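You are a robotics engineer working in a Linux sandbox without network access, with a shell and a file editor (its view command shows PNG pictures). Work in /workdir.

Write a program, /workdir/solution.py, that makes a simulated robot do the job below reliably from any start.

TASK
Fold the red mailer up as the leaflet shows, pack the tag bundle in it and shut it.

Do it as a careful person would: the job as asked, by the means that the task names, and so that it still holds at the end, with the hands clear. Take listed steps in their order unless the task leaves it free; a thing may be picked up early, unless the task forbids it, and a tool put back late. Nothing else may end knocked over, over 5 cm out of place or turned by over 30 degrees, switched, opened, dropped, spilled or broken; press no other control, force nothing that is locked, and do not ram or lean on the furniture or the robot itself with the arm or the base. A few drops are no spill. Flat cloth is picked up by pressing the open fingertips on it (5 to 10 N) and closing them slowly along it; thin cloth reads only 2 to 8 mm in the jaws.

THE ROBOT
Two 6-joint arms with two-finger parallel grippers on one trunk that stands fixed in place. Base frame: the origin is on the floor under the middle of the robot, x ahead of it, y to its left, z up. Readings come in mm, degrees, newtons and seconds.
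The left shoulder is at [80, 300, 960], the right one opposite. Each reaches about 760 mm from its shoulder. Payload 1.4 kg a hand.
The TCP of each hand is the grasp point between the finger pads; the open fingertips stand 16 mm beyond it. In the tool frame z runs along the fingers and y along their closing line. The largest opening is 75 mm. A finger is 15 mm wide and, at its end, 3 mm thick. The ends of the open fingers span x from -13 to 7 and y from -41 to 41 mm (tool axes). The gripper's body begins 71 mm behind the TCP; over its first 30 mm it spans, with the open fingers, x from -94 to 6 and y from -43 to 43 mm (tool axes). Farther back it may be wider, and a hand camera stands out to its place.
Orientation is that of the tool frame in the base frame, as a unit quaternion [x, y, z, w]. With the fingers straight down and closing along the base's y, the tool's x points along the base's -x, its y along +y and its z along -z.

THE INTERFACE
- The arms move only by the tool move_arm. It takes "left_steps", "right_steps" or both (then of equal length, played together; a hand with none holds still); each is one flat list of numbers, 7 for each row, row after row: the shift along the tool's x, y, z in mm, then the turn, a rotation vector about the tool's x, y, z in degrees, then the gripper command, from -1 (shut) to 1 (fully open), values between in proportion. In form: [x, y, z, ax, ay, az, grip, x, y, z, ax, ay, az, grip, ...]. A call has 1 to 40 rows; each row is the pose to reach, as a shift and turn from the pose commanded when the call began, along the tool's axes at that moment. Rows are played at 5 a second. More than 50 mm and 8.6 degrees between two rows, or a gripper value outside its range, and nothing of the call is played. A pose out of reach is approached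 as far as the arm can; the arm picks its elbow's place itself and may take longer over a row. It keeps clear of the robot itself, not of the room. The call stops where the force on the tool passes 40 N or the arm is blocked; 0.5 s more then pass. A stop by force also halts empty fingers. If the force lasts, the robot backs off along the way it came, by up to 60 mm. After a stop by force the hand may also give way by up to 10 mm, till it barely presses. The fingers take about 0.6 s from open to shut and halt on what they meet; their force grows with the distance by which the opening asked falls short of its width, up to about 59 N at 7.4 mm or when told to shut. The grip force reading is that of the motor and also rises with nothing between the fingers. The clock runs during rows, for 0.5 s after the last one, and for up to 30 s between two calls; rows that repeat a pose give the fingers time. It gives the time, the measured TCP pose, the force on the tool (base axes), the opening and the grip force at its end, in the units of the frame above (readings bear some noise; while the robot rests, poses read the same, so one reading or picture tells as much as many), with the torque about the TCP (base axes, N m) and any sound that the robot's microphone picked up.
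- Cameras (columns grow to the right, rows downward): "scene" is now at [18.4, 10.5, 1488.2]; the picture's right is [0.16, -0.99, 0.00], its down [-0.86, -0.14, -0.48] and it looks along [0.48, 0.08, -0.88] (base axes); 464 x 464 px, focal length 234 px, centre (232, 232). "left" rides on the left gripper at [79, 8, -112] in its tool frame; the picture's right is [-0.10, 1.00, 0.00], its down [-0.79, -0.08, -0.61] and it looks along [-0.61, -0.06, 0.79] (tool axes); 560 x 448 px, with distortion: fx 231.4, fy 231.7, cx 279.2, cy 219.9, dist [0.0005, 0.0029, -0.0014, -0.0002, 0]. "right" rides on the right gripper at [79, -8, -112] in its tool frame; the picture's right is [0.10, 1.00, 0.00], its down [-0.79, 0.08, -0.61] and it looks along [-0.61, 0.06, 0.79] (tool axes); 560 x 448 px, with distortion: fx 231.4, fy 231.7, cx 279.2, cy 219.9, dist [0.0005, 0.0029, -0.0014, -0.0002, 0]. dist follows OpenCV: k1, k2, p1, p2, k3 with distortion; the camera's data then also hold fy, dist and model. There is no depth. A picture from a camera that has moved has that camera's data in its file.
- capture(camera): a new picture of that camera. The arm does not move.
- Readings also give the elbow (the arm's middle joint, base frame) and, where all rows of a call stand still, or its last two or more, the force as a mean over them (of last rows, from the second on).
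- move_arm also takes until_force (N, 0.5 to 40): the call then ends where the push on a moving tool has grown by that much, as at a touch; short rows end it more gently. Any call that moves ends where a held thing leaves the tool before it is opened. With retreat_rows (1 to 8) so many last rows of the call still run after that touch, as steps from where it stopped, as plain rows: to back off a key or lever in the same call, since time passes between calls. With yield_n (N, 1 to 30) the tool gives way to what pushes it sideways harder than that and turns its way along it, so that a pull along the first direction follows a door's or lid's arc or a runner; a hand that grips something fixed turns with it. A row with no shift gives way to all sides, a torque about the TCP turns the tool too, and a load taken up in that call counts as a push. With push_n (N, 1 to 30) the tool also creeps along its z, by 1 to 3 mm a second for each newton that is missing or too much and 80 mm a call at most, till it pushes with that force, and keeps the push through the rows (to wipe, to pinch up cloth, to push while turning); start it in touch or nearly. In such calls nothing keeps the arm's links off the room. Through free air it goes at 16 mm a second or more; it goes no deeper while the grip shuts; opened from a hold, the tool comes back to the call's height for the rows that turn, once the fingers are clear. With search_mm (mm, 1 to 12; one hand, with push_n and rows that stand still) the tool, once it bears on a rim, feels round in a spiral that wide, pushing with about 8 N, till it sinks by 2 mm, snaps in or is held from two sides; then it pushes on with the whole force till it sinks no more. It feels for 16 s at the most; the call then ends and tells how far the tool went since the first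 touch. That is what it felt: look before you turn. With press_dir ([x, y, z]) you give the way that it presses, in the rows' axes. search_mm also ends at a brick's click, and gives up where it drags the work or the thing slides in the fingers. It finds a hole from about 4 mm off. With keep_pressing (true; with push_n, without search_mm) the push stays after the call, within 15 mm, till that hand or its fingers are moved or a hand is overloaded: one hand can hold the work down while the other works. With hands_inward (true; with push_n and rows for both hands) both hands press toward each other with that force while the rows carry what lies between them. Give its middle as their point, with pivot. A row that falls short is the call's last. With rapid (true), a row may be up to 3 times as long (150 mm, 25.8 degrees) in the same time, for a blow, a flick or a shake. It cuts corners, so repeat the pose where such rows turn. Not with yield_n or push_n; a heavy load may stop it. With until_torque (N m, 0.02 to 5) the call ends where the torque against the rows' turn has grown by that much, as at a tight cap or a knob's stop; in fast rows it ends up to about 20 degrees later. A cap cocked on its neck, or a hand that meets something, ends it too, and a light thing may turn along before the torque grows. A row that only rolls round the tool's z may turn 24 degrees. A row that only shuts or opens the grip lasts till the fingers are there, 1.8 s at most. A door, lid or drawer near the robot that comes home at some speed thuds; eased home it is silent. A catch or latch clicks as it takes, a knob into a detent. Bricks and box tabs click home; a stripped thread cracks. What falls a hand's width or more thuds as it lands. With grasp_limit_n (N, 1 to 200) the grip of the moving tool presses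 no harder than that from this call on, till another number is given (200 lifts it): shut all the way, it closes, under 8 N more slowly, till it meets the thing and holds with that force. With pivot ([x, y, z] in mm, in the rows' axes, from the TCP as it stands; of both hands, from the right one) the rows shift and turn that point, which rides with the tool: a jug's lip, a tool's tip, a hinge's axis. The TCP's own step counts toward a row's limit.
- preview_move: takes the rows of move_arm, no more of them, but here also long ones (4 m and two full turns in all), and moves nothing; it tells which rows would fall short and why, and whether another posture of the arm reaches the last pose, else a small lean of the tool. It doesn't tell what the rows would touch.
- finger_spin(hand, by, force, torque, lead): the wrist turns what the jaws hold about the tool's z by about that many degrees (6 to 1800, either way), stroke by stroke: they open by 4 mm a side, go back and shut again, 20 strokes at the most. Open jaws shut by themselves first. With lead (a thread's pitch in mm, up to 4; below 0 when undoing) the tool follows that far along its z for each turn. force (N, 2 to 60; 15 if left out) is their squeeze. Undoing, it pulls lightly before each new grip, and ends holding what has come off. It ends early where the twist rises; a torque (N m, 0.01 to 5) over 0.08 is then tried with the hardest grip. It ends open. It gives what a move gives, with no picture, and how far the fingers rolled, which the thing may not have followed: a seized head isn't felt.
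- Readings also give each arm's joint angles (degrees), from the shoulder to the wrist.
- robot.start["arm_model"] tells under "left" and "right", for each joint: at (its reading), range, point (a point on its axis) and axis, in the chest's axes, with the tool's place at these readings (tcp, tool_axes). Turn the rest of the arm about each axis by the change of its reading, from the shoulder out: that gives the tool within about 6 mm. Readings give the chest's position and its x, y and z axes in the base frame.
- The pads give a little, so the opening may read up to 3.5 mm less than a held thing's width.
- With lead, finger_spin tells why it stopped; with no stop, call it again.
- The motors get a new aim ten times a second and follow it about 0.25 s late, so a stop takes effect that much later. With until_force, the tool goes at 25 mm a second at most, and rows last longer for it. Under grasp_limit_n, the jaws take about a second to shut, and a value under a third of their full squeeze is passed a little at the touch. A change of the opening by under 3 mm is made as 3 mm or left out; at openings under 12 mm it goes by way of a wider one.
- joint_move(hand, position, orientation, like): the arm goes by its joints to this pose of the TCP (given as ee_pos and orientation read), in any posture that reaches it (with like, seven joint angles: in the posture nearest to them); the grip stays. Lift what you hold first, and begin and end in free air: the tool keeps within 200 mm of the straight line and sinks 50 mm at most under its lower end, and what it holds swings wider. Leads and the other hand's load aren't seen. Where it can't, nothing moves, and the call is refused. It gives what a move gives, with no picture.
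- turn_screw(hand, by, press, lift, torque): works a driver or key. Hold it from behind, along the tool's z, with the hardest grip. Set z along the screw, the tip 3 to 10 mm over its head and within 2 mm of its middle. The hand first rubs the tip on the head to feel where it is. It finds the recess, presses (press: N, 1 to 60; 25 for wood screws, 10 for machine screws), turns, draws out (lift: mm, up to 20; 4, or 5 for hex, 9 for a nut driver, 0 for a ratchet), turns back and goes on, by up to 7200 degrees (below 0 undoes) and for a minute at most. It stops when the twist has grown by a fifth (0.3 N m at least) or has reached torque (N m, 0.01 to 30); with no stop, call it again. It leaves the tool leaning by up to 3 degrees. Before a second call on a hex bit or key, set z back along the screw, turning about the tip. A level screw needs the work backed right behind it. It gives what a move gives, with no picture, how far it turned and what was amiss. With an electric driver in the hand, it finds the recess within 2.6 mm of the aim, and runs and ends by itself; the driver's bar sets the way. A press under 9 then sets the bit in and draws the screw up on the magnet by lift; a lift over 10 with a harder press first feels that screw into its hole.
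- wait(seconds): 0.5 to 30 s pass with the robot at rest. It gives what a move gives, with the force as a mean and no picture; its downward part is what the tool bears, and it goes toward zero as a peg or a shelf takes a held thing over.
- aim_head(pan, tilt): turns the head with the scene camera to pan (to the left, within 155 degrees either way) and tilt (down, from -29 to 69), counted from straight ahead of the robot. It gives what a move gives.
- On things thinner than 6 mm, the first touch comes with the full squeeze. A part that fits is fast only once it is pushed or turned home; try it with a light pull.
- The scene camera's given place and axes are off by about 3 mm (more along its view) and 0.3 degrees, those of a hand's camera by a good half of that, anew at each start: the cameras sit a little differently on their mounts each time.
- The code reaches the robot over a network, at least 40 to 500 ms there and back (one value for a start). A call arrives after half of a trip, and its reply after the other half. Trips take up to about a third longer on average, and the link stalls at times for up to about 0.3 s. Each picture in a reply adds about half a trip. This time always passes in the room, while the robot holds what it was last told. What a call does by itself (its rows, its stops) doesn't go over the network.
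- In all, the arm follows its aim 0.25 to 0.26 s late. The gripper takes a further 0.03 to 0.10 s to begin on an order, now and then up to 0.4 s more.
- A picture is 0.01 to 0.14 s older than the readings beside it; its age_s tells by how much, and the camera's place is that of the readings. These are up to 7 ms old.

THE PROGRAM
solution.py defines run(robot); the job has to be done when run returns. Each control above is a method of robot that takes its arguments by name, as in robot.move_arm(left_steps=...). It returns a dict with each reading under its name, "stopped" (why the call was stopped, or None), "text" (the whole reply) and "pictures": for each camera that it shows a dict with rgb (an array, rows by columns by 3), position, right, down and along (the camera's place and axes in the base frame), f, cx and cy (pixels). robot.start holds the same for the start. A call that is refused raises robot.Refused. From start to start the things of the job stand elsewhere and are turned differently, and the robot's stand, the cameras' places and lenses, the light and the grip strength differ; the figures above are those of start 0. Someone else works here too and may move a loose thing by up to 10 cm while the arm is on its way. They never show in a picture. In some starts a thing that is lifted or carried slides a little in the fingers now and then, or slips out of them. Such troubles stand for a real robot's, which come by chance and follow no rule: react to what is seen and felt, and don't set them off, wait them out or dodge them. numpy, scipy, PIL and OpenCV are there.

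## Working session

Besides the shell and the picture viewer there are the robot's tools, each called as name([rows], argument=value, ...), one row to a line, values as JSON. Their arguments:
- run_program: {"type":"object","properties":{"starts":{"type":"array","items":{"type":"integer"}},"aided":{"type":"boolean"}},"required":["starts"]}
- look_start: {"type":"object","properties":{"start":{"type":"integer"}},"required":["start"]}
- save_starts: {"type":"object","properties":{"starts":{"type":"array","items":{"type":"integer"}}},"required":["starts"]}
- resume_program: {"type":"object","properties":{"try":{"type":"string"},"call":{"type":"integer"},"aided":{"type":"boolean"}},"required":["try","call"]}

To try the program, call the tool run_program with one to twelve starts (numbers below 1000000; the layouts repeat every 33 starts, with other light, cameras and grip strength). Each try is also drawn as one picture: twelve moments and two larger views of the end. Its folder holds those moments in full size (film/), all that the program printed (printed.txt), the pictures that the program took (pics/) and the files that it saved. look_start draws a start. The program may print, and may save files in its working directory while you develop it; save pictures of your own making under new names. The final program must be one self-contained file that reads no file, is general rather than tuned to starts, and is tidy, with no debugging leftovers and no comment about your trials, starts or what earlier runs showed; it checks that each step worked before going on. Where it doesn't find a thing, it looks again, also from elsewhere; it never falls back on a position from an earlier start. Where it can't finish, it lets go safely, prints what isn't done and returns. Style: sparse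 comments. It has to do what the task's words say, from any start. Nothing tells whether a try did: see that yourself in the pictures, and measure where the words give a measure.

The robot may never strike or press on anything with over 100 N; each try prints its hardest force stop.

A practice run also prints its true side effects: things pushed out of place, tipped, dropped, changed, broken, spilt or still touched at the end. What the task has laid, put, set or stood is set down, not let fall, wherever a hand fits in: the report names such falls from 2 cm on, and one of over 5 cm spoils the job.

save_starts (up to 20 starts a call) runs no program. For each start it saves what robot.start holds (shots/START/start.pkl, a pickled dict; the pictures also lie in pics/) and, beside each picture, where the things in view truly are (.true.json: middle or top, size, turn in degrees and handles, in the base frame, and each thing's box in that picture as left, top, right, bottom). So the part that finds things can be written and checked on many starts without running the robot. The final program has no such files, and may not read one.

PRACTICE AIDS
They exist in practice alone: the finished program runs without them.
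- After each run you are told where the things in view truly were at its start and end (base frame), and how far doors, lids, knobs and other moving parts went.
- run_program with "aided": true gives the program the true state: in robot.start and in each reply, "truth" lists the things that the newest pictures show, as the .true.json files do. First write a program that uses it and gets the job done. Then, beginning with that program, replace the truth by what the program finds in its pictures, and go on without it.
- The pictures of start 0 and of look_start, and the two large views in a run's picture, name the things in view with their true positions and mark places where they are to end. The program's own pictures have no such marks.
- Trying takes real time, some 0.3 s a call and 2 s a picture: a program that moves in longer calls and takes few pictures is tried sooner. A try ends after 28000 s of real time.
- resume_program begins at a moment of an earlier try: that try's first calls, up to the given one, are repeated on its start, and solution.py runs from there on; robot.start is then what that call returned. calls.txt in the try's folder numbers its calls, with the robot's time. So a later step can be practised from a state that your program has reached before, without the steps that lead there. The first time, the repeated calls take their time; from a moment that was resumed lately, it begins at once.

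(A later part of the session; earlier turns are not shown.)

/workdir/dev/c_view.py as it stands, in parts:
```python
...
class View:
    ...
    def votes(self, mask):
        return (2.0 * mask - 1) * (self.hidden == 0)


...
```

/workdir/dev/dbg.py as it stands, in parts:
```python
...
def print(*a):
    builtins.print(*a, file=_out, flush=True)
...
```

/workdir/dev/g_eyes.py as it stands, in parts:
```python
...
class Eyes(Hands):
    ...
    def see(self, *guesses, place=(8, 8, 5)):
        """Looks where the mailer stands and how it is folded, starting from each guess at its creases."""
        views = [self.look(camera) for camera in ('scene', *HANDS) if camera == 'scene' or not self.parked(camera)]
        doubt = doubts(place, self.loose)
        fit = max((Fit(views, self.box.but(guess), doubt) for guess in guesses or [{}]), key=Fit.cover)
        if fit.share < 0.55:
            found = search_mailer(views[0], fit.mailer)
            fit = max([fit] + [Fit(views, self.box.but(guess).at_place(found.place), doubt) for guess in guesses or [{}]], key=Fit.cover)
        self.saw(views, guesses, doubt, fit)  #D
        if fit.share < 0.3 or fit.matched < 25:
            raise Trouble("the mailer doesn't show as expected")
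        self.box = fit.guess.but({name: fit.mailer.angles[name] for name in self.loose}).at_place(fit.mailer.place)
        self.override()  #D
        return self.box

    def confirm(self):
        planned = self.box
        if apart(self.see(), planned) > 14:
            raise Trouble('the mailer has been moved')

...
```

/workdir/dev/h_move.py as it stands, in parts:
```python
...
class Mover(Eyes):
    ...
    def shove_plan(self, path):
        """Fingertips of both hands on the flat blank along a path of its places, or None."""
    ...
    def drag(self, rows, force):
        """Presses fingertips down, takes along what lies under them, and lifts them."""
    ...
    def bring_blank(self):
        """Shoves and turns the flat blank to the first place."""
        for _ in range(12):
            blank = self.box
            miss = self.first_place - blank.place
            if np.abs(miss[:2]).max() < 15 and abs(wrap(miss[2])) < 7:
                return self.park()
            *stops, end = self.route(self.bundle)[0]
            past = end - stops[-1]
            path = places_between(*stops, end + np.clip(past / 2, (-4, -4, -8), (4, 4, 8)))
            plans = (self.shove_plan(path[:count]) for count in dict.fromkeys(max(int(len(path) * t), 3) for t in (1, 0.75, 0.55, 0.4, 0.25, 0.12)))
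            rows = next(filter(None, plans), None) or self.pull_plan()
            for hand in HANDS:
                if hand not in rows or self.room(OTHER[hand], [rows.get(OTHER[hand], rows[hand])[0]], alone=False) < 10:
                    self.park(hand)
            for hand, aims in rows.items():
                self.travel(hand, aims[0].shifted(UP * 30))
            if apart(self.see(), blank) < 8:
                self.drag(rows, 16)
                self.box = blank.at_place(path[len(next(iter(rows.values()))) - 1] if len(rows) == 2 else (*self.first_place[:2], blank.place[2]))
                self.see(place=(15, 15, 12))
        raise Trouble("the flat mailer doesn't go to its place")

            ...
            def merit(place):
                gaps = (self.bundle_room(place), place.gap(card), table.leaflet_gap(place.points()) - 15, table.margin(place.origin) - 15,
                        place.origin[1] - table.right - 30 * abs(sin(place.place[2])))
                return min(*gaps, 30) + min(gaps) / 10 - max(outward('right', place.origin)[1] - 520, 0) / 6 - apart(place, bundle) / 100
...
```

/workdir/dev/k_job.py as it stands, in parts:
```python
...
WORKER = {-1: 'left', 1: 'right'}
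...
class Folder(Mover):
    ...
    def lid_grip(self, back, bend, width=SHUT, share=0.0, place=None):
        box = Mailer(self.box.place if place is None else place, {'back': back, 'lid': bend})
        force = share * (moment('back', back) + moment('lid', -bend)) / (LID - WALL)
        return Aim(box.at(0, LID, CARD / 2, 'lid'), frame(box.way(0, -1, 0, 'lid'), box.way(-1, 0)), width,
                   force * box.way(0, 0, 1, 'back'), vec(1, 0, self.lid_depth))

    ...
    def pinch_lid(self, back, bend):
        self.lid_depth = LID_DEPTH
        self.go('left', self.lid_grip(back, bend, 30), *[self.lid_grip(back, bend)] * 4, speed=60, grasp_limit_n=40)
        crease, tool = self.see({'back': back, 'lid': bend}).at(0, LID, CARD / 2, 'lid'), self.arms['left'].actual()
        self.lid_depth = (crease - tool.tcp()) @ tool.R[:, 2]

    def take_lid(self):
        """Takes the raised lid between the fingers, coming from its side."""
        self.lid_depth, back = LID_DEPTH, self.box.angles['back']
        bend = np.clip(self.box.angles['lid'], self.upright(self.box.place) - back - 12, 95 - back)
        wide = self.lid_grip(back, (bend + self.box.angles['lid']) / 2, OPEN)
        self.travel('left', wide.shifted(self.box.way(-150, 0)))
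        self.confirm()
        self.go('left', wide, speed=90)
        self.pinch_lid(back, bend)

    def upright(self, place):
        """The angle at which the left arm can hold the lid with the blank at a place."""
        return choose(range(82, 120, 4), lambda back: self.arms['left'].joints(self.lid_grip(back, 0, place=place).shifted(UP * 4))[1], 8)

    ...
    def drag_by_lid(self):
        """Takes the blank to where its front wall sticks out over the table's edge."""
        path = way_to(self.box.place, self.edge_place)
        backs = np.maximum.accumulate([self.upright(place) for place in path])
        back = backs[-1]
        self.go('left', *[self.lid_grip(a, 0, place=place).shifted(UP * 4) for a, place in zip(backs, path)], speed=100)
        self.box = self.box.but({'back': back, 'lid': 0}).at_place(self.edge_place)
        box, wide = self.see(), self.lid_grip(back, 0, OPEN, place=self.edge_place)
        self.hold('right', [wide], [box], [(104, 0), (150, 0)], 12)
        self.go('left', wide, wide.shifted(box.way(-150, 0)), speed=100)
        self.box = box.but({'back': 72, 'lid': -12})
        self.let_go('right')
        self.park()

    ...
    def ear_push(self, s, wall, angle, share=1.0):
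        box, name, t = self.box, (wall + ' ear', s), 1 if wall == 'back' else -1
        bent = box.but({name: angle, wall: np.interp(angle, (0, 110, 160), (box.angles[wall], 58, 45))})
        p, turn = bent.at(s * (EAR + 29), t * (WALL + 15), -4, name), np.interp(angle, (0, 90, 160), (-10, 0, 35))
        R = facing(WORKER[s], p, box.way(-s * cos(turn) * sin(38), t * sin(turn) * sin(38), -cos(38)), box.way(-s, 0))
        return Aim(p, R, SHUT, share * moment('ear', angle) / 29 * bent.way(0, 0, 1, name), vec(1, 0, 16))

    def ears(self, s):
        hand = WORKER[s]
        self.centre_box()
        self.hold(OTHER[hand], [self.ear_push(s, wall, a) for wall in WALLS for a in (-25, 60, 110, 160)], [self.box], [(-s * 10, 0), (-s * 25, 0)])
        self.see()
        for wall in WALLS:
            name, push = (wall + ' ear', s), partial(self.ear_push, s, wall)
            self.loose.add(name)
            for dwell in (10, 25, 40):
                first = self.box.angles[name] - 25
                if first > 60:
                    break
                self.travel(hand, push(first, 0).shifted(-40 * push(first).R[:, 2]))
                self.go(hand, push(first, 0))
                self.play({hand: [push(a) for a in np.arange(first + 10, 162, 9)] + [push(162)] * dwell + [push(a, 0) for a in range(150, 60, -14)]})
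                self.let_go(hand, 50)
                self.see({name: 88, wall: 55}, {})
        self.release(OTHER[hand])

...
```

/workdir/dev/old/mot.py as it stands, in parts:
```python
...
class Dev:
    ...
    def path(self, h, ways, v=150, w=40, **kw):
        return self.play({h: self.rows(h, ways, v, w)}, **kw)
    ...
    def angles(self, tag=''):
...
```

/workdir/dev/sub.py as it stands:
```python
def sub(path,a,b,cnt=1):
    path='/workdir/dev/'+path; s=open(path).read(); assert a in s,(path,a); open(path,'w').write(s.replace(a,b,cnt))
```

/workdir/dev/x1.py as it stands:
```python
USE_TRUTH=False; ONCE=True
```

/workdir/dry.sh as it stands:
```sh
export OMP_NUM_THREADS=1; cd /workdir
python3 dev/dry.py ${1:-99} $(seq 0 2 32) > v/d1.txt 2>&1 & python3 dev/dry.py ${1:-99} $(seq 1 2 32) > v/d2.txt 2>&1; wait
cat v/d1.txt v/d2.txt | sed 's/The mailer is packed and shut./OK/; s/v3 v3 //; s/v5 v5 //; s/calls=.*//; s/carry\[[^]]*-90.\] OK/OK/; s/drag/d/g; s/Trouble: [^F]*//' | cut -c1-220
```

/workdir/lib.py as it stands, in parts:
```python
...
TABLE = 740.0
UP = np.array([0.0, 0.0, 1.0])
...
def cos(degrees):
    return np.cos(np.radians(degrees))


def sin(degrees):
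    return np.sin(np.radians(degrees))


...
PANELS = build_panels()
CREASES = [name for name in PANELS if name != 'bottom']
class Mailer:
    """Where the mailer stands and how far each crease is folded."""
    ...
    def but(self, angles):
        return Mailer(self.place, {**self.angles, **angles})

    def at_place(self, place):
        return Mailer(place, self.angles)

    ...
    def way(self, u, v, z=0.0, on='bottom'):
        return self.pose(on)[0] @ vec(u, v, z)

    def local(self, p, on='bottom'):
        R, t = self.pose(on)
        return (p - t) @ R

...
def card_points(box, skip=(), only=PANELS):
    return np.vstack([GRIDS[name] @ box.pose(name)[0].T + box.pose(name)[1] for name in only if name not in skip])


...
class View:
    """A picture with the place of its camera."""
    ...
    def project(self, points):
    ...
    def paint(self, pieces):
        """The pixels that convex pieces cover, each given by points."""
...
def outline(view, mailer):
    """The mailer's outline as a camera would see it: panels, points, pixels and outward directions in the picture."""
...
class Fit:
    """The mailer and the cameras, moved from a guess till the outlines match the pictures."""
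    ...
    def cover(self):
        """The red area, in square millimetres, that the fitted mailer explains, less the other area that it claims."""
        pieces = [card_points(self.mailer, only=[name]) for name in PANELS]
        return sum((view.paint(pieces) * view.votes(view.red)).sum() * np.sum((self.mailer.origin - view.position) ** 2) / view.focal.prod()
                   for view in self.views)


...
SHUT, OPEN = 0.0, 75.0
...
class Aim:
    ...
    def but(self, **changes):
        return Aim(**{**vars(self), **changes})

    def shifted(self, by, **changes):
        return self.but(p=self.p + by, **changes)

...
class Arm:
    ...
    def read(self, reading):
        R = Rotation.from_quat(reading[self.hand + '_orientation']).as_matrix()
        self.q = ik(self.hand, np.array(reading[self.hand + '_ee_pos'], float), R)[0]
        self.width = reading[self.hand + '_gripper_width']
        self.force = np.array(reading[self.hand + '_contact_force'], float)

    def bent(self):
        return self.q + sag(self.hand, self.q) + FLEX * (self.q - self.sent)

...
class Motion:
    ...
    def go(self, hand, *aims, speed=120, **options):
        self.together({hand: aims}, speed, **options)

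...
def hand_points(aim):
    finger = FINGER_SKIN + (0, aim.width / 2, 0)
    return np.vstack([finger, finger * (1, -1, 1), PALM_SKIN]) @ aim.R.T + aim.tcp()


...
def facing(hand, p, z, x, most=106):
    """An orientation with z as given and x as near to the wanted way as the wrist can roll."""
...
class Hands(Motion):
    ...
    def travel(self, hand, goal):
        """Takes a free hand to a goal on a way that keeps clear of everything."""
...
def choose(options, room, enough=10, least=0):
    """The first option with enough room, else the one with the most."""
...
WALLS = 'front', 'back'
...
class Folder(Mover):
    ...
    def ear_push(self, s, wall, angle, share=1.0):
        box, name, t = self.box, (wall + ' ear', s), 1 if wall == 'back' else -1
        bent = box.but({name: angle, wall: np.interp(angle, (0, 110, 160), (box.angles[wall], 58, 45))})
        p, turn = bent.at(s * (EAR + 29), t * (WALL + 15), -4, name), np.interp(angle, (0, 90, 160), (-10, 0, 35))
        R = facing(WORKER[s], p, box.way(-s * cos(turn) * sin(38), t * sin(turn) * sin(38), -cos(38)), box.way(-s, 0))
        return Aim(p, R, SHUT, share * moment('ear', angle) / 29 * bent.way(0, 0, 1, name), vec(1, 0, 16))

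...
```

```bash
cd /workdir; cat dev/c_view.py | sed -n 175,215p; ls dev/old* dev/*/ 2>/dev/null | head -30; cat > dev/zsee.py <<'E'
import sys,pickle; sys.path.insert(0,'/workdir')
from lib import *
np.set_printoptions(precision=1,suppress=True,linewidth=200)
def short(n): return n if isinstance(n,str) else 'LR'[n[1]>0]+''.join(w[0] for w in n[0].split())
def unpack(d):
    v=View(dict(rgb=cv2.imdecode(d['jpg'],1),right=d['axes'][:,0],down=d['axes'][:,1],along=d['axes'][:,2],position=d['position'],f=d['focal'][0],fy=d['focal'][1],cx=d['centre'][0],cy=d['centre'][1],dist=d['dist']))
    v.hidden=np.unpackbits(d['hidden'])[:v.red.size].reshape(v.red.shape); v.camera=d['camera']; return v
def load(p):
    d=pickle.load(open(p,'rb')); d['views']=[unpack(v) for v in d['views']]; d['box']=Mailer(d['place'],d['angles']); return d
def draw(v,m,size=420):
    img=v.rgb.astype(np.uint8).copy(); px=v.project(card_points(m)); c=np.nanmean(px,0); r=max(np.nanmax(np.abs(px-c))*1.25,30); r=min(r,300); k=size/(2*r)
    A=np.array([[k,0,size/2-k*c[0]],[0,k,size/2-k*c[1]]]); img=cv2.warpAffine(np.clip(img*1.5,0,255).astype(np.uint8),A,(size,size),flags=cv2.INTER_CUBIC)
    for p in outline(v,m)[2]: cv2.circle(img,tuple((A@np.r_[p,1]).astype(int)),1,(0,255,255),-1)
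    return img
if __name__=='__main__':
    d=load(sys.argv[1]); ims=[]
    for g in d['guesses'] or [{}]:
        f=Fit(d['views'],d['box'].but(g),d['doubt']); print({short(k):a for k,a in g.items()},f.mailer.place,f'{f.share:.2f}/{f.matched} cover {f.cover():.3f}',' '.join(f'{short(k)}={f.mailer.angles[k]:.0f}' for k in CREASES if k in d['loose']))
        ims.append(np.vstack([draw(v,f.mailer,320) for v in f.views]))
    print(d['true'],{short(k):a for k,a in d['seen'].items() if k in d['loose']})
    cv2.imwrite('v/a.png',np.hstack(ims)[...,::-1])
E
python3 dev/zsee.py runs/078_start1/see131.pk
```

```text
    def cover(self):
        """The red area, in square millimetres, that the fitted mailer explains, less the other area that it claims."""
        pieces = [card_points(self.mailer, only=[name]) for name in PANELS]
        return sum((view.paint(pieces) * view.votes(view.red)).sum() * np.sum((self.mailer.origin - view.position) ** 2) / view.focal.prod()
                   for view in self.views)


def doubts(place=(8, 8, 5), loose=()):
    return np.r_[place, [15 if name in loose else 2 if loose else 0.1 for name in CREASES]]


def best_match(image, stamp, turns):
    """Row, column and turn at which a stamp covers most of an image's votes, with that sum."""
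    best = -np.inf, None
    for turn in turns:
        score = cv2.filter2D(image, -1, stamp(turn), borderType=cv2.BORDER_CONSTANT)
        best = max(best, (score.max(), (*np.unravel_index(score.argmax(), score.shape), turn)), key=lambda x: x[0])
    return best


def stamp_of(pieces, step, radius, rim=0):
    size = int(radius / step)
    stamp = np.zeros((2 * size + 1, 2 * size + 1), np.uint8)
    for piece in pieces:
        cv2.fillConvexPoly(stamp, cv2.convexHull(np.round((piece[:, 1::-1] / step + size) * 8).astype(np.int32)), 1, shift=3)
    around = cv2.dilate(stamp, np.ones((3, 3), np.uint8), iterations=int(rim / step)) - stamp
    return stamp.astype(np.float32) - around


def search_mailer(view, mailer, step=4):
    """The place anywhere on the table that suits a mailer, folded as this one, best."""
    xs, ys = np.arange(0, 1000, step), np.arange(-550, 750, step)

    def stamp(turn):
        turned = Mailer((*mailer.place[:2], turn), mailer.angles)
        rays = [turned.corners(name) - view.position for name in PANELS]
        return stamp_of([view.position + ray * (TABLE - view.position[2]) / ray[:, 2:] - turned.origin for ray in rays], step, 300)
    i, j, turn = best_match(view.from_above(view.votes(view.red), xs, ys), stamp, range(-180, 180, 5))[1]
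    return Mailer((xs[i], ys[j], turn), mailer.angles)

dev/old:
avg.py
ba.pkl
ba.py
ba2.pkl
ba2.py
ba3.py
ba4.py
ba5.py
ba6.py
c_view_old.py
d_arm_old.py
dbg_old.py
e1.py
e2.py
e3.py
e4.py
e5.py
e6.py
e7.py
fing.py
k_job_070.py
kin.py
lid_backstop.py
mot.py
stiff.py
table.py

dev/old/:
avg.py
{} [441.1  98.4 -89.5] 0.95/304 cover 54533.977 back=67 lid=-5
{'back': 70, 'lid': -10} [441.1  98.5 -89.5] 0.95/304 cover 54585.812 back=67 lid=-5
{'back': 25, 'lid': 25} [441.2  98.5 -89.5] 0.95/304 cover 54559.814 back=66 lid=-3
{'back': 0, 'lid': 0} [441.2  98.3 -89.7] 0.86/275 cover 55676.355 back=9 lid=48
[440.2  98.6 -89.6] {}
```

View /workdir/v/a.png

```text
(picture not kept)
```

```bash
cd /workdir; cat > dev/zeval.py <<'E'
import sys,glob; sys.path.insert(0,'/workdir/dev')
from zsee import *
def cover2(f):
    pieces=[card_points(f.mailer, only=[n]) for n in PANELS]; tot=0
    for v in f.views:
        near=cv2.dilate(v.red.astype(np.uint8),np.ones((3,3),np.uint8),iterations=1 if v.camera=='scene' else 2)
        tot+=(v.paint(pieces)*(v.red*1.0-(near==0))*(v.hidden==0)).sum()*np.sum((f.mailer.origin-v.position)**2)/v.focal.prod()
    return tot
for p in sorted(sum((glob.glob(a) for a in sys.argv[1:]),[])):
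    d=load(p)
    if len(d['guesses'])<2: continue
    F=[Fit(d['views'],d['box'].but(g),d['doubt']) for g in d['guesses']]
    keys=[k for k in CREASES if any(k in g for g in d['guesses'])]
    c1=np.array([f.cover() for f in F]); c2=np.array([cover2(f) for f in F]); sh=np.array([f.share for f in F])
    A=np.array([[f.mailer.angles[k] for k in keys] for f in F])
    if np.ptp(A,axis=0).max()<6: continue
    print(p[5:],d['who'],''.join(v.camera[0] for v in d['views']),'true',[round(d['seen'].get(k,-99)) for k in keys],' | '.join(f"{a.round().astype(int)} {100*x/c1.max():.0f} {100*y/c2.max():.0f} {s:.2f}" for a,x,y,s in zip(A,c1,c2,sh)))
E
python3 dev/zeval.py 'runs/07[3478]_*/see*.pk' | cut -c1-210
```

```text
073_start11/see087.pk lift_lid slr true [37, 50] [38 49] 100 100 0.91 | [39 40] 90 91 0.73
073_start11/see116.pk attempt s true [-99, -99] [67 -8] 100 100 0.91 | [67 -8] 100 100 0.91 | [65 -5] 100 100 0.92 | [-5 31] 98 97 0.80
073_start11/see130.pk front_wall slr true [68] [68] 100 100 0.87 | [0] 65 66 0.49
073_start11/see138.pk attempt s true [-99] [76] 100 100 0.90 | [75] 100 100 0.90 | [66] 100 100 0.89 | [66] 100 100 0.88
073_start11/see152.pk ears slr true [56, 79] [56 78] 100 100 0.88 | [57 20] 98 98 0.81
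073_start11/see159.pk ears slr true [55, 77] [54 77] 100 100 0.88 | [54 38] 99 99 0.79
073_start11/see163.pk attempt s true [79, 77] [80 78] 100 100 0.87 | [86 78] 100 100 0.87 | [85  0] 98 99 0.81 | [22  0] 98 99 0.81
073_start11/see177.pk ears slr true [55, 79] [55 80] 100 100 0.81 | [56 33] 99 99 0.77
073_start11/see184.pk ears slr true [53, 79] [52 79] 100 100 0.83 | [52  2] 97 98 0.77
073_start11/see188.pk attempt s true [-99, -99] [81 79] 100 100 0.87 | [85 80] 100 100 0.87 | [84  0] 98 98 0.82 | [22  0] 98 98 0.82
074_start11/see152.pk ears slr true [54, 92] [55 90] 100 100 0.86 | [55 17] 98 98 0.77
074_start11/see159.pk ears slr true [51, 88] [50 89] 100 100 0.86 | [50  7] 97 98 0.79
074_start11/see163.pk attempt s true [92, 88] [97 89] 100 100 0.86 | [89 89] 100 100 0.86 | [89  0] 98 98 0.80 | [25  0] 98 98 0.80
074_start11/see177.pk ears slr true [55, 90] [55 91] 100 100 0.80 | [56 28] 99 99 0.75
074_start11/see184.pk ears slr true [49, 86] [48 86] 100 100 0.84 | [48 -7] 97 97 0.76
074_start11/see188.pk attempt s true [-99, -99] [92 86] 100 100 0.87 | [89 86] 100 100 0.87 | [89  0] 97 98 0.82 | [21  0] 97 98 0.81
074_start11/see220.pk attempt s true [-99, -99, -99] [90 90 90] 100 100 0.94 | [90 90 90] 100 100 0.94 | [45 50 50] 92 93 0.69 | [ 0 17  3] 81 82 0.75
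074_start11/see252.pk attempt s true [89, 87, 92] [91 90 90] 100 100 0.99 | [91 90 90] 100 100 0.99 | [45 50 50] 91 93 0.79 | [ 0 17  3] 80 82 0.79
077_start11/see285.pk attempt s true [-99] [83] 100 100 0.99 | [83] 100 100 0.99 | [83] 100 100 0.99 | [1] 90 92 0.91
077_start11/see307.pk attempt s true [87] [88] 100 100 0.99 | [88] 100 100 0.99 | [88] 100 100 0.99 | [-24] 94 95 0.90
077_start11/see321.pk fold_tuck slr true [-7, 46] [-8 50] 100 100 0.92 | [-8  3] 97 98 0.88
077_start11/see340.pk attempt s true [-99, -99] [91 88] 100 100 0.96 | [91 88] 100 100 0.96 | [50 55] 100 100 0.96 | [-8 50] 4 27 0.62
078_start0/see098.pk lift_lid slr true [48, 36] [49 36] 100 100 0.95 | [  3 -28] 73 75 0.44
078_start0/see127.pk attempt s true [-99, -99] [ 69 -14] 100 100 0.97 | [ 69 -14] 100 100 0.97 | [ 68 -12] 100 100 0.97 | [-7 55] 98 98 0.84
078_start1/see095.pk lift_lid slr true [5, 8] [ 11 109] 62 62 0.45 | [6 8] 100 100 0.89
078_start1/see102.pk lift_lid slr true [31, 61] [35 57] 100 100 0.84 | [ 29 -48] 59 61 0.41
078_start1/see131.pk attempt s true [-99, -99] [67 -5] 98 100 0.95 | [67 -5] 98 100 0.95 | [66 -3] 98 100 0.95 | [ 9 48] 100 100 0.86
078_start12/see097.pk lift_lid slr true [64, 12] [65 13] 100 100 0.94 | [-4 -3] 67 68 0.43
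078_start12/see126.pk attempt s true [-99, -99] [ 65 -13] 100 100 0.86 | [ 65 -13] 100 100 0.86 | [ 64 -11] 100 100 0.87 | [11 40] 99 99 0.77
078_start12/see140.pk front_wall slr true [69] [69] 100 100 0.89 | [0] 65 66 0.53
078_start12/see148.pk attempt s true [-99] [77] 100 100 0.92 | [75] 100 100 0.92 | [66] 100 100 0.93 | [0] 80 82 0.66
078_start12/see162.pk ears slr true [53, 86] [53 83] 100 100 0.73 | [54 16] 98 98 0.65
078_start12/see177.pk ears slr true [51, 86] [51 85] 100 100 0.76 | [52 10] 97 98 0.70
078_start12/see181.pk attempt s true [95, -99] [98 88] 100 100 0.88 | [94 88] 100 100 0.87 | [93  0] 98 98 0.82 | [29  0] 98 98 0.82
```

```bash
cd /workdir; ls runs/078_start12/film runs/078_start12/pics | tail -8; python3 - <<'E'
import sys; sys.path.insert(0,'/workdir')
from lib import *
np.set_printoptions(precision=1,suppress=True)
class F(Folder):
    def __init__(s): pass
M=F()
for w in (45,53,65,75):
    M.box=Mailer((410,72,-91),{'front':w,'back':w})
    for wall in WALLS:
        a=M.ear_push(1,wall,-25,0); print(w,wall,M.box.local(a.p),hand_points(a)[:,2].min()-TABLE)
E
```

```text
206_scene.json
206_scene.png
207_left.json
207_left.png
210_scene.json
210_scene.png
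211_left.json
211_left.png
45 front [102.7 -68.3  -0.3] -4.408878221480904
45 back [102.7  68.3  -0.3] -4.218398349117365
53 front [102.7 -68.3   2.8] -1.2874662094715177
53 back [102.7  68.3   2.8] -1.0969103266027105
65 front [102.7 -67.4   7.4] 3.303164679165775
65 back [102.7  67.4   7.4] 3.494869341099161
75 front [102.7 -65.9  11. ] 6.917161624400137
75 back [102.7  65.9  11. ] 7.110730430452804
```

```bash
cd /workdir; cat > /tmp/e.py <<'E'
import sys; sys.path.insert(0,'dev')
from sub import sub
sub('c_view.py','''    def cover(self):
        """The red area, in square millimetres, that the fitted mailer explains, less the other area that it claims."""
        pieces = [card_points(self.mailer, only=[name]) for name in PANELS]
        return sum((view.paint(pieces) * view.votes(view.red)).sum() * np.sum((self.mailer.origin - view.position) ** 2) / view.focal.prod()
                   for view in self.views)
''','''    def merit(self):
        """The red area that the fitted mailer explains, less the other area that it claims, weighted by the outline's match."""
        pieces = [card_points(self.mailer, only=[name]) for name in PANELS]
        return (1 + self.share) * sum((view.paint(pieces) * view.votes(view.red)).sum() * np.sum((self.mailer.origin - view.position) ** 2)
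                                      / view.focal.prod() for view in self.views)
''')
import re
p='dev/g_eyes.py'; s=open(p).read(); open(p,'w').write(s.replace('Fit.cover','Fit.merit'))
for p in ('dev/zsee.py','dev/zeval.py'):
    s=open(p).read(); open(p,'w').write(s.replace('f.cover()','f.merit()'))
sub('h_move.py','''            plans = (self.shove_plan(path[:count]) for count in dict.fromkeys(max(int(len(path) * t), 3) for t in (1, 0.75, 0.55, 0.4, 0.25, 0.12)))
''','''            plans = (self.shove_plan(path[:count]) for count in dict.fromkeys(min(n, len(path)) for n in (16, 12, 9, 6, 3)))
''')
sub('h_move.py','self.drag(rows, 16)','self.drag(rows, 14)')
sub('h_move.py','''        for _ in range(12):
            blank = self.box''','''        for _ in range(16):
            blank = self.box''')
sub('k_job.py','''        self.box = self.box.but({'back': back, 'lid': 0}).at_place(self.edge_place)
        box, wide = self.see(), self.lid_grip(back, 0, OPEN, place=self.edge_place)
''','''        self.box, aim = self.box.but({'back': back, 'lid': 0}), self.edge_place
        for _ in range(2):
            self.box = self.box.at_place(self.edge_place)
            miss = self.edge_place - self.see().place
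            if abs(miss[0]) > 3 and np.abs(miss).max() < 25:
                aim = aim + (miss[0], 0, 0)
                self.go('left', self.lid_grip(back, 0, place=aim).shifted(UP * 4), speed=50)
        box, wide = self.box, self.lid_grip(back, 0, OPEN, place=aim)
''')
sub('k_job.py','''        R = facing(WORKER[s], p, box.way(-s * cos(turn)''','''        p += bent.way(0, t, 0, wall) * max(TABLE + 9 - p[2], 0) / sin(bent.angles[wall])
        R = facing(WORKER[s], p, box.way(-s * cos(turn)''')
sub('k_job.py','''                self.go(hand, push(first, 0))
''','''                self.go(hand, push(first, 0), speed=70)
''')
sub('k_job.py','''        bend = np.clip(self.box.angles['lid'], self.upright(self.box.place) - back - 12, 95 - back)
        wide = self.lid_grip(back, (bend + self.box.angles['lid']) / 2, OPEN)
        self.travel('left', wide.shifted(self.box.way(-150, 0)))
        self.confirm()
        self.go('left', wide, speed=90)
        self.pinch_lid(back, bend)
''','''        rest, bend = self.box.angles['lid'], self.upright(self.box.place) - back

        def way_in(turn):
            wide = self.lid_grip(back, turn, OPEN)
            wide = wide.shifted(self.box.but({'lid': turn}).way(0, 0, np.clip(95 * sin(rest - turn), -45, 45), 'lid'))
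            return [wide.shifted(self.box.way(-150, 0)), wide]
        aside, wide = choose(map(way_in, np.arange(max(rest, bend - 20), bend + 25, 5)), partial(self.room, 'left'), 5)
        self.travel('left', aside)
        self.confirm()
        self.go('left', wide, speed=90)
        self.pinch_lid(back, bend)
''')
E
python3 /tmp/e.py; ./mk.sh dev/x1.py; bash dry.sh 2>&1 | grep -v 'front_wall r links' | head -60
```

```text
0 xe=222 carry[ 532. -105.   90.] d2:16 d2:10 d2:5 OK 
2 xe=318 d1:13 d2:16 d2:5 OK 
4 xe=220 carry[ 555. -205.   90.] d2:16 d2:6 OK 
6 xe=270 carry[ 555. -128.    0.] d2:16 d2:16 d2:5 OK 
8 xe=319 d2:16 d2:16 d2:6 OK 
10 xe=318 d2:16 d2:16 d2:5 OK 
12 xe=270 carry[ 555. -155.   90.] d2:16 d2:14 d2:4 OK 
14 xe=319 carry[ 554. -130.   90.] d2:16 d2:16 OK 
16 xe=269 carry[ 579. -105.    0.] d2:13 OK 
18 xe=369 d2:16 d2:11 d2:5 d1:21 OK 
20 xe=417 carry[ 627. -155.   55.] d2:12 d2:15 d2:5 OK 
22 xe=372 d1:10 d2:16 d2:16 d2:5 d1:18 OK 
      packing t pack r margin 4
24 xe=221 carry[ 481. -228.    0.] d2:16 d2:8 OK 
26 xe=322 d2:16 d2:14 d2:5 OK 
28 xe=320 d2:16 d2:16 d2:16 d2:12 d2:4 OK 
30 xe=419 d1:7 d2:16 d2:10 d2:5 d1:15 OK 
32 xe=269 carry[ 554. -130.   90.] d2:10 OK 
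1 xe=371 carry[ 581. -128.    0.] d2:16 d2:16 OK 
3 xe=269 carry[ 554. -130.   90.] d2:16 d2:9 d2:4 OK 
5 xe=370 d1:13 d2:3 d1:18 d2:8 d2:4 d1:18 OK 
7 xe=317 d2:16 d2:16 d2:9 d2:4 OK 
9 xe=268 carry[ 553. -180.   90.] d2:16 d2:16 d2:5 OK 
11 xe=271 d2:16 d2:15 d2:4 OK 
13 xe=320 carry[ 580. -155.   55.] d2:16 d2:16 OK 
15 xe=319 carry[ 554. -130.   90.] d2:16 d2:4 OK 
17 xe=319 d2:16 d2:16 d2:16 d2:9 d2:5 carry[395. -72. -90.] OK 
19 xe=320 d1:14 d2:16 d2:16 d2:6 d1:17 OK 
21 xe=319 d2:12 d2:16 d2:16 d2:16 d1:19 OK 
23 xe=370 d1:8 d2:16 d2:16 d2:13 d2:5 d1:18 OK 
25 xe=267 d2:16 d2:12 d2:5 OK 
27 xe=219 carry[ 554. -130.   90.] d2:16 d2:8 OK 
29 xe=272 carry[ 532. -105.   90.] d2:16 d2:16 d2:16 d2:6 OK 
31 xe=269 carry[ 579. -105.   25.] d2:16 d2:8 d2:4 OK 
```

run_program(starts=[0,8,1,12], aided=true)

```text
start 0: the program ran to its end; ended at 272 s after 139 calls; force stops 1, the hardest at 48 N; side effects: tag mailer is still touched; tag mailer right back ear is still touched; picture: runs/079_start0/film.png
truly, at the start (base frame, mm): red mailer middle [353.0, 194.0, 741.0], turned -73.0 degrees; tag bundle middle [480.0, -62.0, 751.0], turned -123.0 degrees; red mailer inside top [357.0, 195.0, 742.0], turned -73.0 degrees; red mailer left wall top middle [316.0, 319.0, 741.0], turned to -0.0 degrees (shut 90.0, open 0.0); red mailer left outer wall middle [323.0, 294.0, 741.0], turned to -0.0 degrees (shut 90.0, open 0.0); red mailer left inner wall middle [308.0, 343.0, 741.0], turned to 0.0 degrees (shut 90.0, open 0.0); red mailer left front ear middle [260.0, 268.0, 741.0], turned to -0.0 degrees (shut 90.0, open 0.0); red mailer left back ear middle [390.0, 307.0, 741.0], turned to 0.0 degrees (shut 90.0, open 0.0); red mailer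 front wall middle [287.0, 174.0, 741.0], turned to 0.0 degrees (shut 90.0, open 0.0); red mailer back wall middle [420.0, 214.0, 741.0], turned to -0.0 degrees (shut 90.0, open 0.0); red mailer left lid wing middle [461.0, 320.0, 741.0], turned to 0.0 degrees (shut 90.0, open 0.0); red mailer lid middle [485.0, 234.0, 741.0], turned to -0.0 degrees (shut 90.0, open 0.0); red mailer right front ear middle [317.0, 81.0, 741.0], turned to -0.0 degrees (shut 90.0, open 0.0); red mailer right outer wall middle [383.0, 94.0, 741.0], turned to -0.0 degrees (shut 90.0, open 0.0); red mailer right back ear middle [446.0, 120.0, 741.0], turned to 0.0 degrees (shut 90.0, open 0.0); red mailer right wall top middle [391.0, 69.0, 741.0], turned to -0.0 degrees (shut 90.0, open 0.0)
truly, at the end (base frame, mm): red mailer middle [299.0, 100.0, 741.0], turned -90.0 degrees; tag bundle middle [528.0, -103.0, 751.0], turned -90.0 degrees; red mailer inside top [303.0, 100.0, 742.0], turned -90.0 degrees; red mailer right outer wall middle [299.0, -4.0, 741.0], turned to 0.0 degrees (shut 90.0, open 0.0); red mailer front wall middle [230.0, 100.0, 741.0], turned to 0.1 degrees (shut 90.0, open 0.0); red mailer left front ear middle [230.0, 198.0, 741.0], turned to 1.1 degrees (shut 90.0, open 0.0); red mailer right back ear middle [355.0, 3.0, 760.0], turned to -1.5 degrees (shut 90.0, open 0.0); red mailer right wall top middle [300.0, -30.0, 741.0], turned to 0.0 degrees (shut 90.0, open 0.0); red mailer back wall middle [355.0, 101.0, 762.0], turned to 64.7 degrees (shut 90.0, open 0.0); red mailer right front ear middle [232.0, 2.0, 741.0], turned to 0.0 degrees (shut 90.0, open 0.0); red mailer left outer wall middle [298.0, 205.0, 741.0], turned to 0.8 degrees (shut 90.0, open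 0.0); red mailer right inner wall middle [300.0, -55.0, 741.0], turned to -0.0 degrees (shut 90.0, open 0.0); red mailer left wall top middle [298.0, 231.0, 742.0], turned to 0.2 degrees (shut 90.0, open 0.0); red mailer right lid wing middle [396.0, 12.0, 818.0], turned to 0.1 degrees (shut 90.0, open 0.0); red mailer lid middle [394.0, 101.0, 817.0], turned to -16.1 degrees (shut 90.0, open 0.0); red mailer left back ear middle [353.0, 199.0, 761.0], turned to -0.8 degrees (shut 90.0, open 0.0)
truly, parts that move: red mailer left wall top turns from 90 (shut) to 0 (open) degrees: -0 at the start, -0 to 0.2 on the way, 0.2 at the end; red mailer left outer wall turns from 90 (shut) to 0 (open) degrees: -0 at the start, -0 to 1 on the way, 0.8 at the end; red mailer left inner wall turns from 90 (shut) to 0 (open) degrees: 0 at the start, 0 to 0 on the way, 0 at the end; red mailer left front ear turns from 90 (shut) to 0 (open) degrees: -0 at the start, -0 to 1.1 on the way, 1.1 at the end; red mailer left back ear turns from 90 (shut) to 0 (open) degrees: 0 at the start, -6.1 to 0.3 on the way, -0.8 at the end; red mailer front wall turns from 90 (shut) to 0 (open) degrees: 0 at the start, 0 to 0.1 on the way, 0.1 at the end; red mailer back wall turns from 90 (shut) to 0 (open) degrees: -0 at the start, -0 to 140.6 on the way, 64.7 at the end; red mailer left lid wing turns from 90 (shut) to 0 (open) degrees: 0 at the start, 0 to 0.2 on the way, 0.2 at the end

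start 8: the program ran to its end; ended at 652 s after 354 calls; force stops 0; side effects: none; picture: runs/079_start8/film.png
truly, at the start (base frame, mm): red mailer middle [459.0, 138.0, 741.0], turned -127.0 degrees; tag bundle middle [562.0, -96.0, 751.0], turned 175.0 degrees; red mailer inside top [462.0, 135.0, 742.0], turned -127.0 degrees; red mailer front wall middle [404.0, 179.0, 741.0], turned to 0.0 degrees (shut 90.0, open 0.0); red mailer right front ear middle [346.0, 101.0, 741.0], turned to -0.0 degrees (shut 90.0, open 0.0); red mailer left front ear middle [464.0, 256.0, 741.0], turned to -0.0 degrees (shut 90.0, open 0.0); red mailer right outer wall middle [396.0, 54.0, 741.0], turned to -0.0 degrees (shut 90.0, open 0.0); red mailer left outer wall middle [522.0, 221.0, 741.0], turned to -0.0 degrees (shut 90.0, open 0.0); red mailer right wall top middle [380.0, 34.0, 741.0], turned to -0.0 degrees (shut 90.0, open 0.0); red mailer right inner wall middle [365.0, 14.0, 741.0], turned to 0.0 degrees (shut 90.0, open 0.0); red mailer left wall top middle [538.0, 241.0, 741.0], turned to -0.0 degrees (shut 90.0, open 0.0); red mailer back wall middle [514.0, 95.0, 741.0], turned to -0.0 degrees (shut 90.0, open 0.0); red mailer left inner wall middle [553.0, 261.0, 741.0], turned to 0.0 degrees (shut 90.0, open 0.0); red mailer right back ear middle [454.0, 19.0, 741.0], turned to 0.0 degrees (shut 90.0, open 0.0); red mailer left back ear middle [572.0, 174.0, 741.0], turned to 0.0 degrees (shut 90.0, open 0.0); red mailer lid middle [569.0, 54.0, 741.0], turned to -0.0 degrees (shut 90.0, open 0.0)
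truly, at the end (base frame, mm): red mailer left wall top middle [398.0, 161.0, 788.0], turned to 93.1 degrees (shut 90.0, open 0.0); red mailer left front ear middle [372.0, 159.0, 763.0], turned to 89.4 degrees (shut 90.0, open 0.0); red mailer left outer wall middle [398.0, 163.0, 765.0], turned to 89.4 degrees (shut 90.0, open 0.0); red mailer left inner wall middle [399.0, 158.0, 765.0], turned to 86.0 degrees (shut 90.0, open 0.0); red mailer left lid wing middle [398.0, 155.0, 769.0], turned to 88.7 degrees (shut 90.0, open 0.0)
truly, parts that move: red mailer front wall turns from 90 (shut) to 0 (open) degrees: 0 at the start, 0 to 90.5 on the way, 89 at the end; red mailer right front ear turns from 90 (shut) to 0 (open) degrees: -0 at the start, -0 to 90.2 on the way, 89.4 at the end; red mailer left front ear turns from 90 (shut) to 0 (open) degrees: -0 at the start, -0 to 91.5 on the way, 89.4 at the end; red mailer right outer wall turns from 90 (shut) to 0 (open) degrees: -0 at the start, -3.6 to 90.6 on the way, 89.4 at the end; red mailer left outer wall turns from 90 (shut) to 0 (open) degrees: -0 at the start, -1.3 to 90.6 on the way, 89.4 at the end; red mailer right wall top turns from 90 (shut) to 0 (open) degrees: -0 at the start, -0 to 102.5 on the way, 95.5 at the end; red mailer right inner wall turns from 90 (shut) to 0 (open) degrees: 0 at the start, 0 to 113.2 on the way, 83.6 at the end; red mailer left wall top turns from 90 (shut) to 0 (open) degrees: -0 at the start, -0 to 103.3 on the way, 93.1 at the end

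start 1: the program ran to its end; ended at 244 s after 149 calls; force stops 0; side effects: tag mailer lid is still touched; tag mailer left inner is still touched; picture: runs/079_start1/film.png
truly, at the start (base frame, mm): red mailer middle [489.0, 232.0, 741.0], turned -101.0 degrees; tag bundle middle [594.0, -22.0, 751.0], turned -15.0 degrees; red mailer inside top [493.0, 231.0, 742.0], turned -101.0 degrees; red mailer front wall middle [421.0, 245.0, 741.0], turned to 0.0 degrees (shut 90.0, open 0.0); red mailer left front ear middle [441.0, 341.0, 741.0], turned to -0.0 degrees (shut 90.0, open 0.0); red mailer right front ear middle [403.0, 149.0, 741.0], turned to -0.0 degrees (shut 90.0, open 0.0); red mailer left outer wall middle [509.0, 334.0, 741.0], turned to -0.0 degrees (shut 90.0, open 0.0); red mailer right outer wall middle [469.0, 129.0, 741.0], turned to -0.0 degrees (shut 90.0, open 0.0); red mailer left wall top middle [514.0, 360.0, 741.0], turned to -0.0 degrees (shut 90.0, open 0.0); red mailer right wall top middle [464.0, 104.0, 741.0], turned to -0.0 degrees (shut 90.0, open 0.0); red mailer left inner wall middle [519.0, 384.0, 741.0], turned to 0.0 degrees (shut 90.0, open 0.0); red mailer right inner wall middle [459.0, 79.0, 741.0], turned to 0.0 degrees (shut 90.0, open 0.0); red mailer back wall middle [557.0, 218.0, 741.0], turned to -0.0 degrees (shut 90.0, open 0.0); red mailer left back ear middle [574.0, 315.0, 741.0], turned to 0.0 degrees (shut 90.0, open 0.0); red mailer right back ear middle [536.0, 123.0, 741.0], turned to 0.0 degrees (shut 90.0, open 0.0)
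truly, at the end (base frame, mm): red mailer middle [306.0, 498.0, 848.0], turned 46.0 degrees; tag bundle middle [583.0, -127.0, 751.0], turned -24.0 degrees; red mailer inside top [303.0, 499.0, 851.0], turned 46.0 degrees; red mailer lid middle [270.0, 498.0, 966.0], turned to -13.3 degrees (shut 90.0, open 0.0); red mailer tuck flap middle [261.0, 489.0, 1030.0], turned to 1.4 degrees (shut 90.0, open 0.0); red mailer left lid wing middle [209.0, 435.0, 949.0], turned to 0.2 degrees (shut 90.0, open 0.0); red mailer right lid wing middle [330.0, 562.0, 985.0], turned to 0.1 degrees (shut 90.0, open 0.0); red mailer back wall middle [276.0, 511.0, 899.0], turned to 62.7 degrees (shut 90.0, open 0.0); red mailer left back ear middle [210.0, 443.0, 878.0], turned to -1.0 degrees (shut 90.0, open 0.0); red mailer right back ear middle [342.0, 581.0, 917.0], turned to -1.0 degrees (shut 90.0, open 0.0); red mailer left outer wall middle [235.0, 423.0, 828.0], turned to 1.7 degrees (shut 90.0, open 0.0); red mailer right outer wall middle [376.0, 572.0, 869.0], turned to -0.0 degrees (shut 90.0, open 0.0); red mailer left wall top middle [218.0, 405.0, 823.0], turned to 0.2 degrees (shut 90.0, open 0.0); red mailer right wall top middle [394.0, 590.0, 874.0], turned to 0.3 degrees (shut 90.0, open 0.0); red mailer front wall middle [350.0, 468.0, 805.0], turned to 0.3 degrees (shut 90.0, open 0.0); red mailer left inner wall middle [201.0, 386.0, 819.0], turned to 0.0 degrees (shut 90.0, open 0.0)
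truly, parts that move: red mailer front wall turns from 90 (shut) to 0 (open) degrees: 0 at the start, 0 to 0.3 on the way, 0.3 at the end; red mailer left front ear turns from 90 (shut) to 0 (open) degrees: -0 at the start, -0 to 0.9 on the way, 0.9 at the end; red mailer right front ear turns from 90 (shut) to 0 (open) degrees: -0 at the start, -0 to -0 on the way, 0 at the end; red mailer left outer wall turns from 90 (shut) to 0 (open) degrees: -0 at the start, -0 to 1.7 on the way, 1.7 at the end; red mailer right outer wall turns from 90 (shut) to 0 (open) degrees: -0 at the start, -0 to -0 on the way, -0 at the end; red mailer left wall top turns from 90 (shut) to 0 (open) degrees: -0 at the start, -0 to 0.2 on the way, 0.2 at the end; red mailer right wall top turns from 90 (shut) to 0 (open) degrees: -0 at the start, -0 to 0.3 on the way, 0.3 at the end; red mailer left inner wall turns from 90 (shut) to 0 (open) degrees: 0 at the start, 0 to 0 on the way, 0 at the end

start 12: the program ran to its end; ended at 419 s after 248 calls; force stops 0; side effects: tag mailer left front ear is still touched; tag mailer left back ear is still touched; picture: runs/079_start12/film.png
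truly, at the start (base frame, mm): red mailer middle [384.0, 73.0, 741.0], turned -112.0 degrees; tag bundle middle [504.0, -100.0, 753.0], turned 5.0 degrees; red mailer inside top [387.0, 71.0, 742.0], turned -112.0 degrees; red mailer front wall middle [320.0, 98.0, 741.0], turned to 0.0 degrees (shut 90.0, open 0.0); red mailer left front ear middle [358.0, 189.0, 741.0], turned to 0.0 degrees (shut 90.0, open 0.0); red mailer left outer wall middle [423.0, 169.0, 741.0], turned to -0.0 degrees (shut 90.0, open 0.0); red mailer left wall top middle [432.0, 193.0, 741.0], turned to -0.0 degrees (shut 90.0, open 0.0); red mailer right front ear middle [284.0, 7.0, 741.0], turned to -0.0 degrees (shut 90.0, open 0.0); red mailer left inner wall middle [442.0, 217.0, 741.0], turned to 0.0 degrees (shut 90.0, open 0.0); red mailer left back ear middle [483.0, 138.0, 741.0], turned to 0.0 degrees (shut 90.0, open 0.0); red mailer back wall middle [448.0, 47.0, 741.0], turned to -0.0 degrees (shut 90.0, open 0.0); red mailer right outer wall middle [345.0, -24.0, 741.0], turned to -0.0 degrees (shut 90.0, open 0.0); red mailer right wall top middle [335.0, -48.0, 741.0], turned to -0.0 degrees (shut 90.0, open 0.0); red mailer right back ear middle [410.0, -43.0, 741.0], turned to -0.0 degrees (shut 90.0, open 0.0); red mailer right inner wall middle [326.0, -72.0, 741.0], turned to -0.0 degrees (shut 90.0, open 0.0); red mailer lid middle [512.0, 21.0, 741.0], turned to -0.0 degrees (shut 90.0, open 0.0)
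truly, at the end (base frame, mm): red mailer middle [413.0, 75.0, 741.0], turned -91.0 degrees; tag bundle middle [538.0, -159.0, 751.0], turned 91.0 degrees; red mailer inside top [417.0, 75.0, 742.0], turned -91.0 degrees; red mailer left front ear middle [387.0, 149.0, 763.0], turned to 102.8 degrees (shut 90.0, open 0.0); red mailer left back ear middle [443.0, 152.0, 765.0], turned to 91.9 degrees (shut 90.0, open 0.0); red mailer right wall top middle [412.0, -4.0, 788.0], turned to 82.2 degrees (shut 90.0, open 0.0); red mailer left outer wall middle [414.0, 179.0, 741.0], turned to 0.8 degrees (shut 90.0, open 0.0); red mailer right front ear middle [385.0, -4.0, 763.0], turned to 89.4 degrees (shut 90.0, open 0.0); red mailer right inner wall middle [412.0, -1.0, 766.0], turned to 96.8 degrees (shut 90.0, open 0.0); red mailer front wall middle [367.0, 75.0, 764.0], turned to 89.1 degrees (shut 90.0, open 0.0); red mailer right outer wall middle [412.0, -6.0, 765.0], turned to 89.4 degrees (shut 90.0, open 0.0); red mailer back wall middle [462.0, 74.0, 764.0], turned to 84.0 degrees (shut 90.0, open 0.0); red mailer left lid wing middle [484.0, 163.0, 830.0], turned to 0.1 degrees (shut 90.0, open 0.0); red mailer left wall top middle [415.0, 205.0, 742.0], turned to 0.2 degrees (shut 90.0, open 0.0); red mailer right back ear middle [441.0, -4.0, 765.0], turned to 89.3 degrees (shut 90.0, open 0.0); red mailer lid middle [482.0, 74.0, 829.0], turned to -18.1 degrees (shut 90.0, open 0.0)
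truly, parts that move: red mailer front wall turns from 90 (shut) to 0 (open) degrees: 0 at the start, 0 to 89.1 on the way, 89.1 at the end; red mailer left front ear turns from 90 (shut) to 0 (open) degrees: 0 at the start, 0 to 104.6 on the way, 102.8 at the end; red mailer left outer wall turns from 90 (shut) to 0 (open) degrees: -0 at the start, -0 to 1 on the way, 0.8 at the end; red mailer left wall top turns from 90 (shut) to 0 (open) degrees: -0 at the start, -0 to 0.2 on the way, 0.2 at the end; red mailer right front ear turns from 90 (shut) to 0 (open) degrees: -0 at the start, -0 to 90.7 on the way, 89.4 at the end; red mailer left inner wall turns from 90 (shut) to 0 (open) degrees: 0 at the start, 0 to 0 on the way, 0 at the end; red mailer left back ear turns from 90 (shut) to 0 (open) degrees: 0 at the start, -3 to 91.9 on the way, 91.9 at the end; red mailer back wall turns from 90 (shut) to 0 (open) degrees: -0 at the start, -0 to 139.3 on the way, 84 at the end
```

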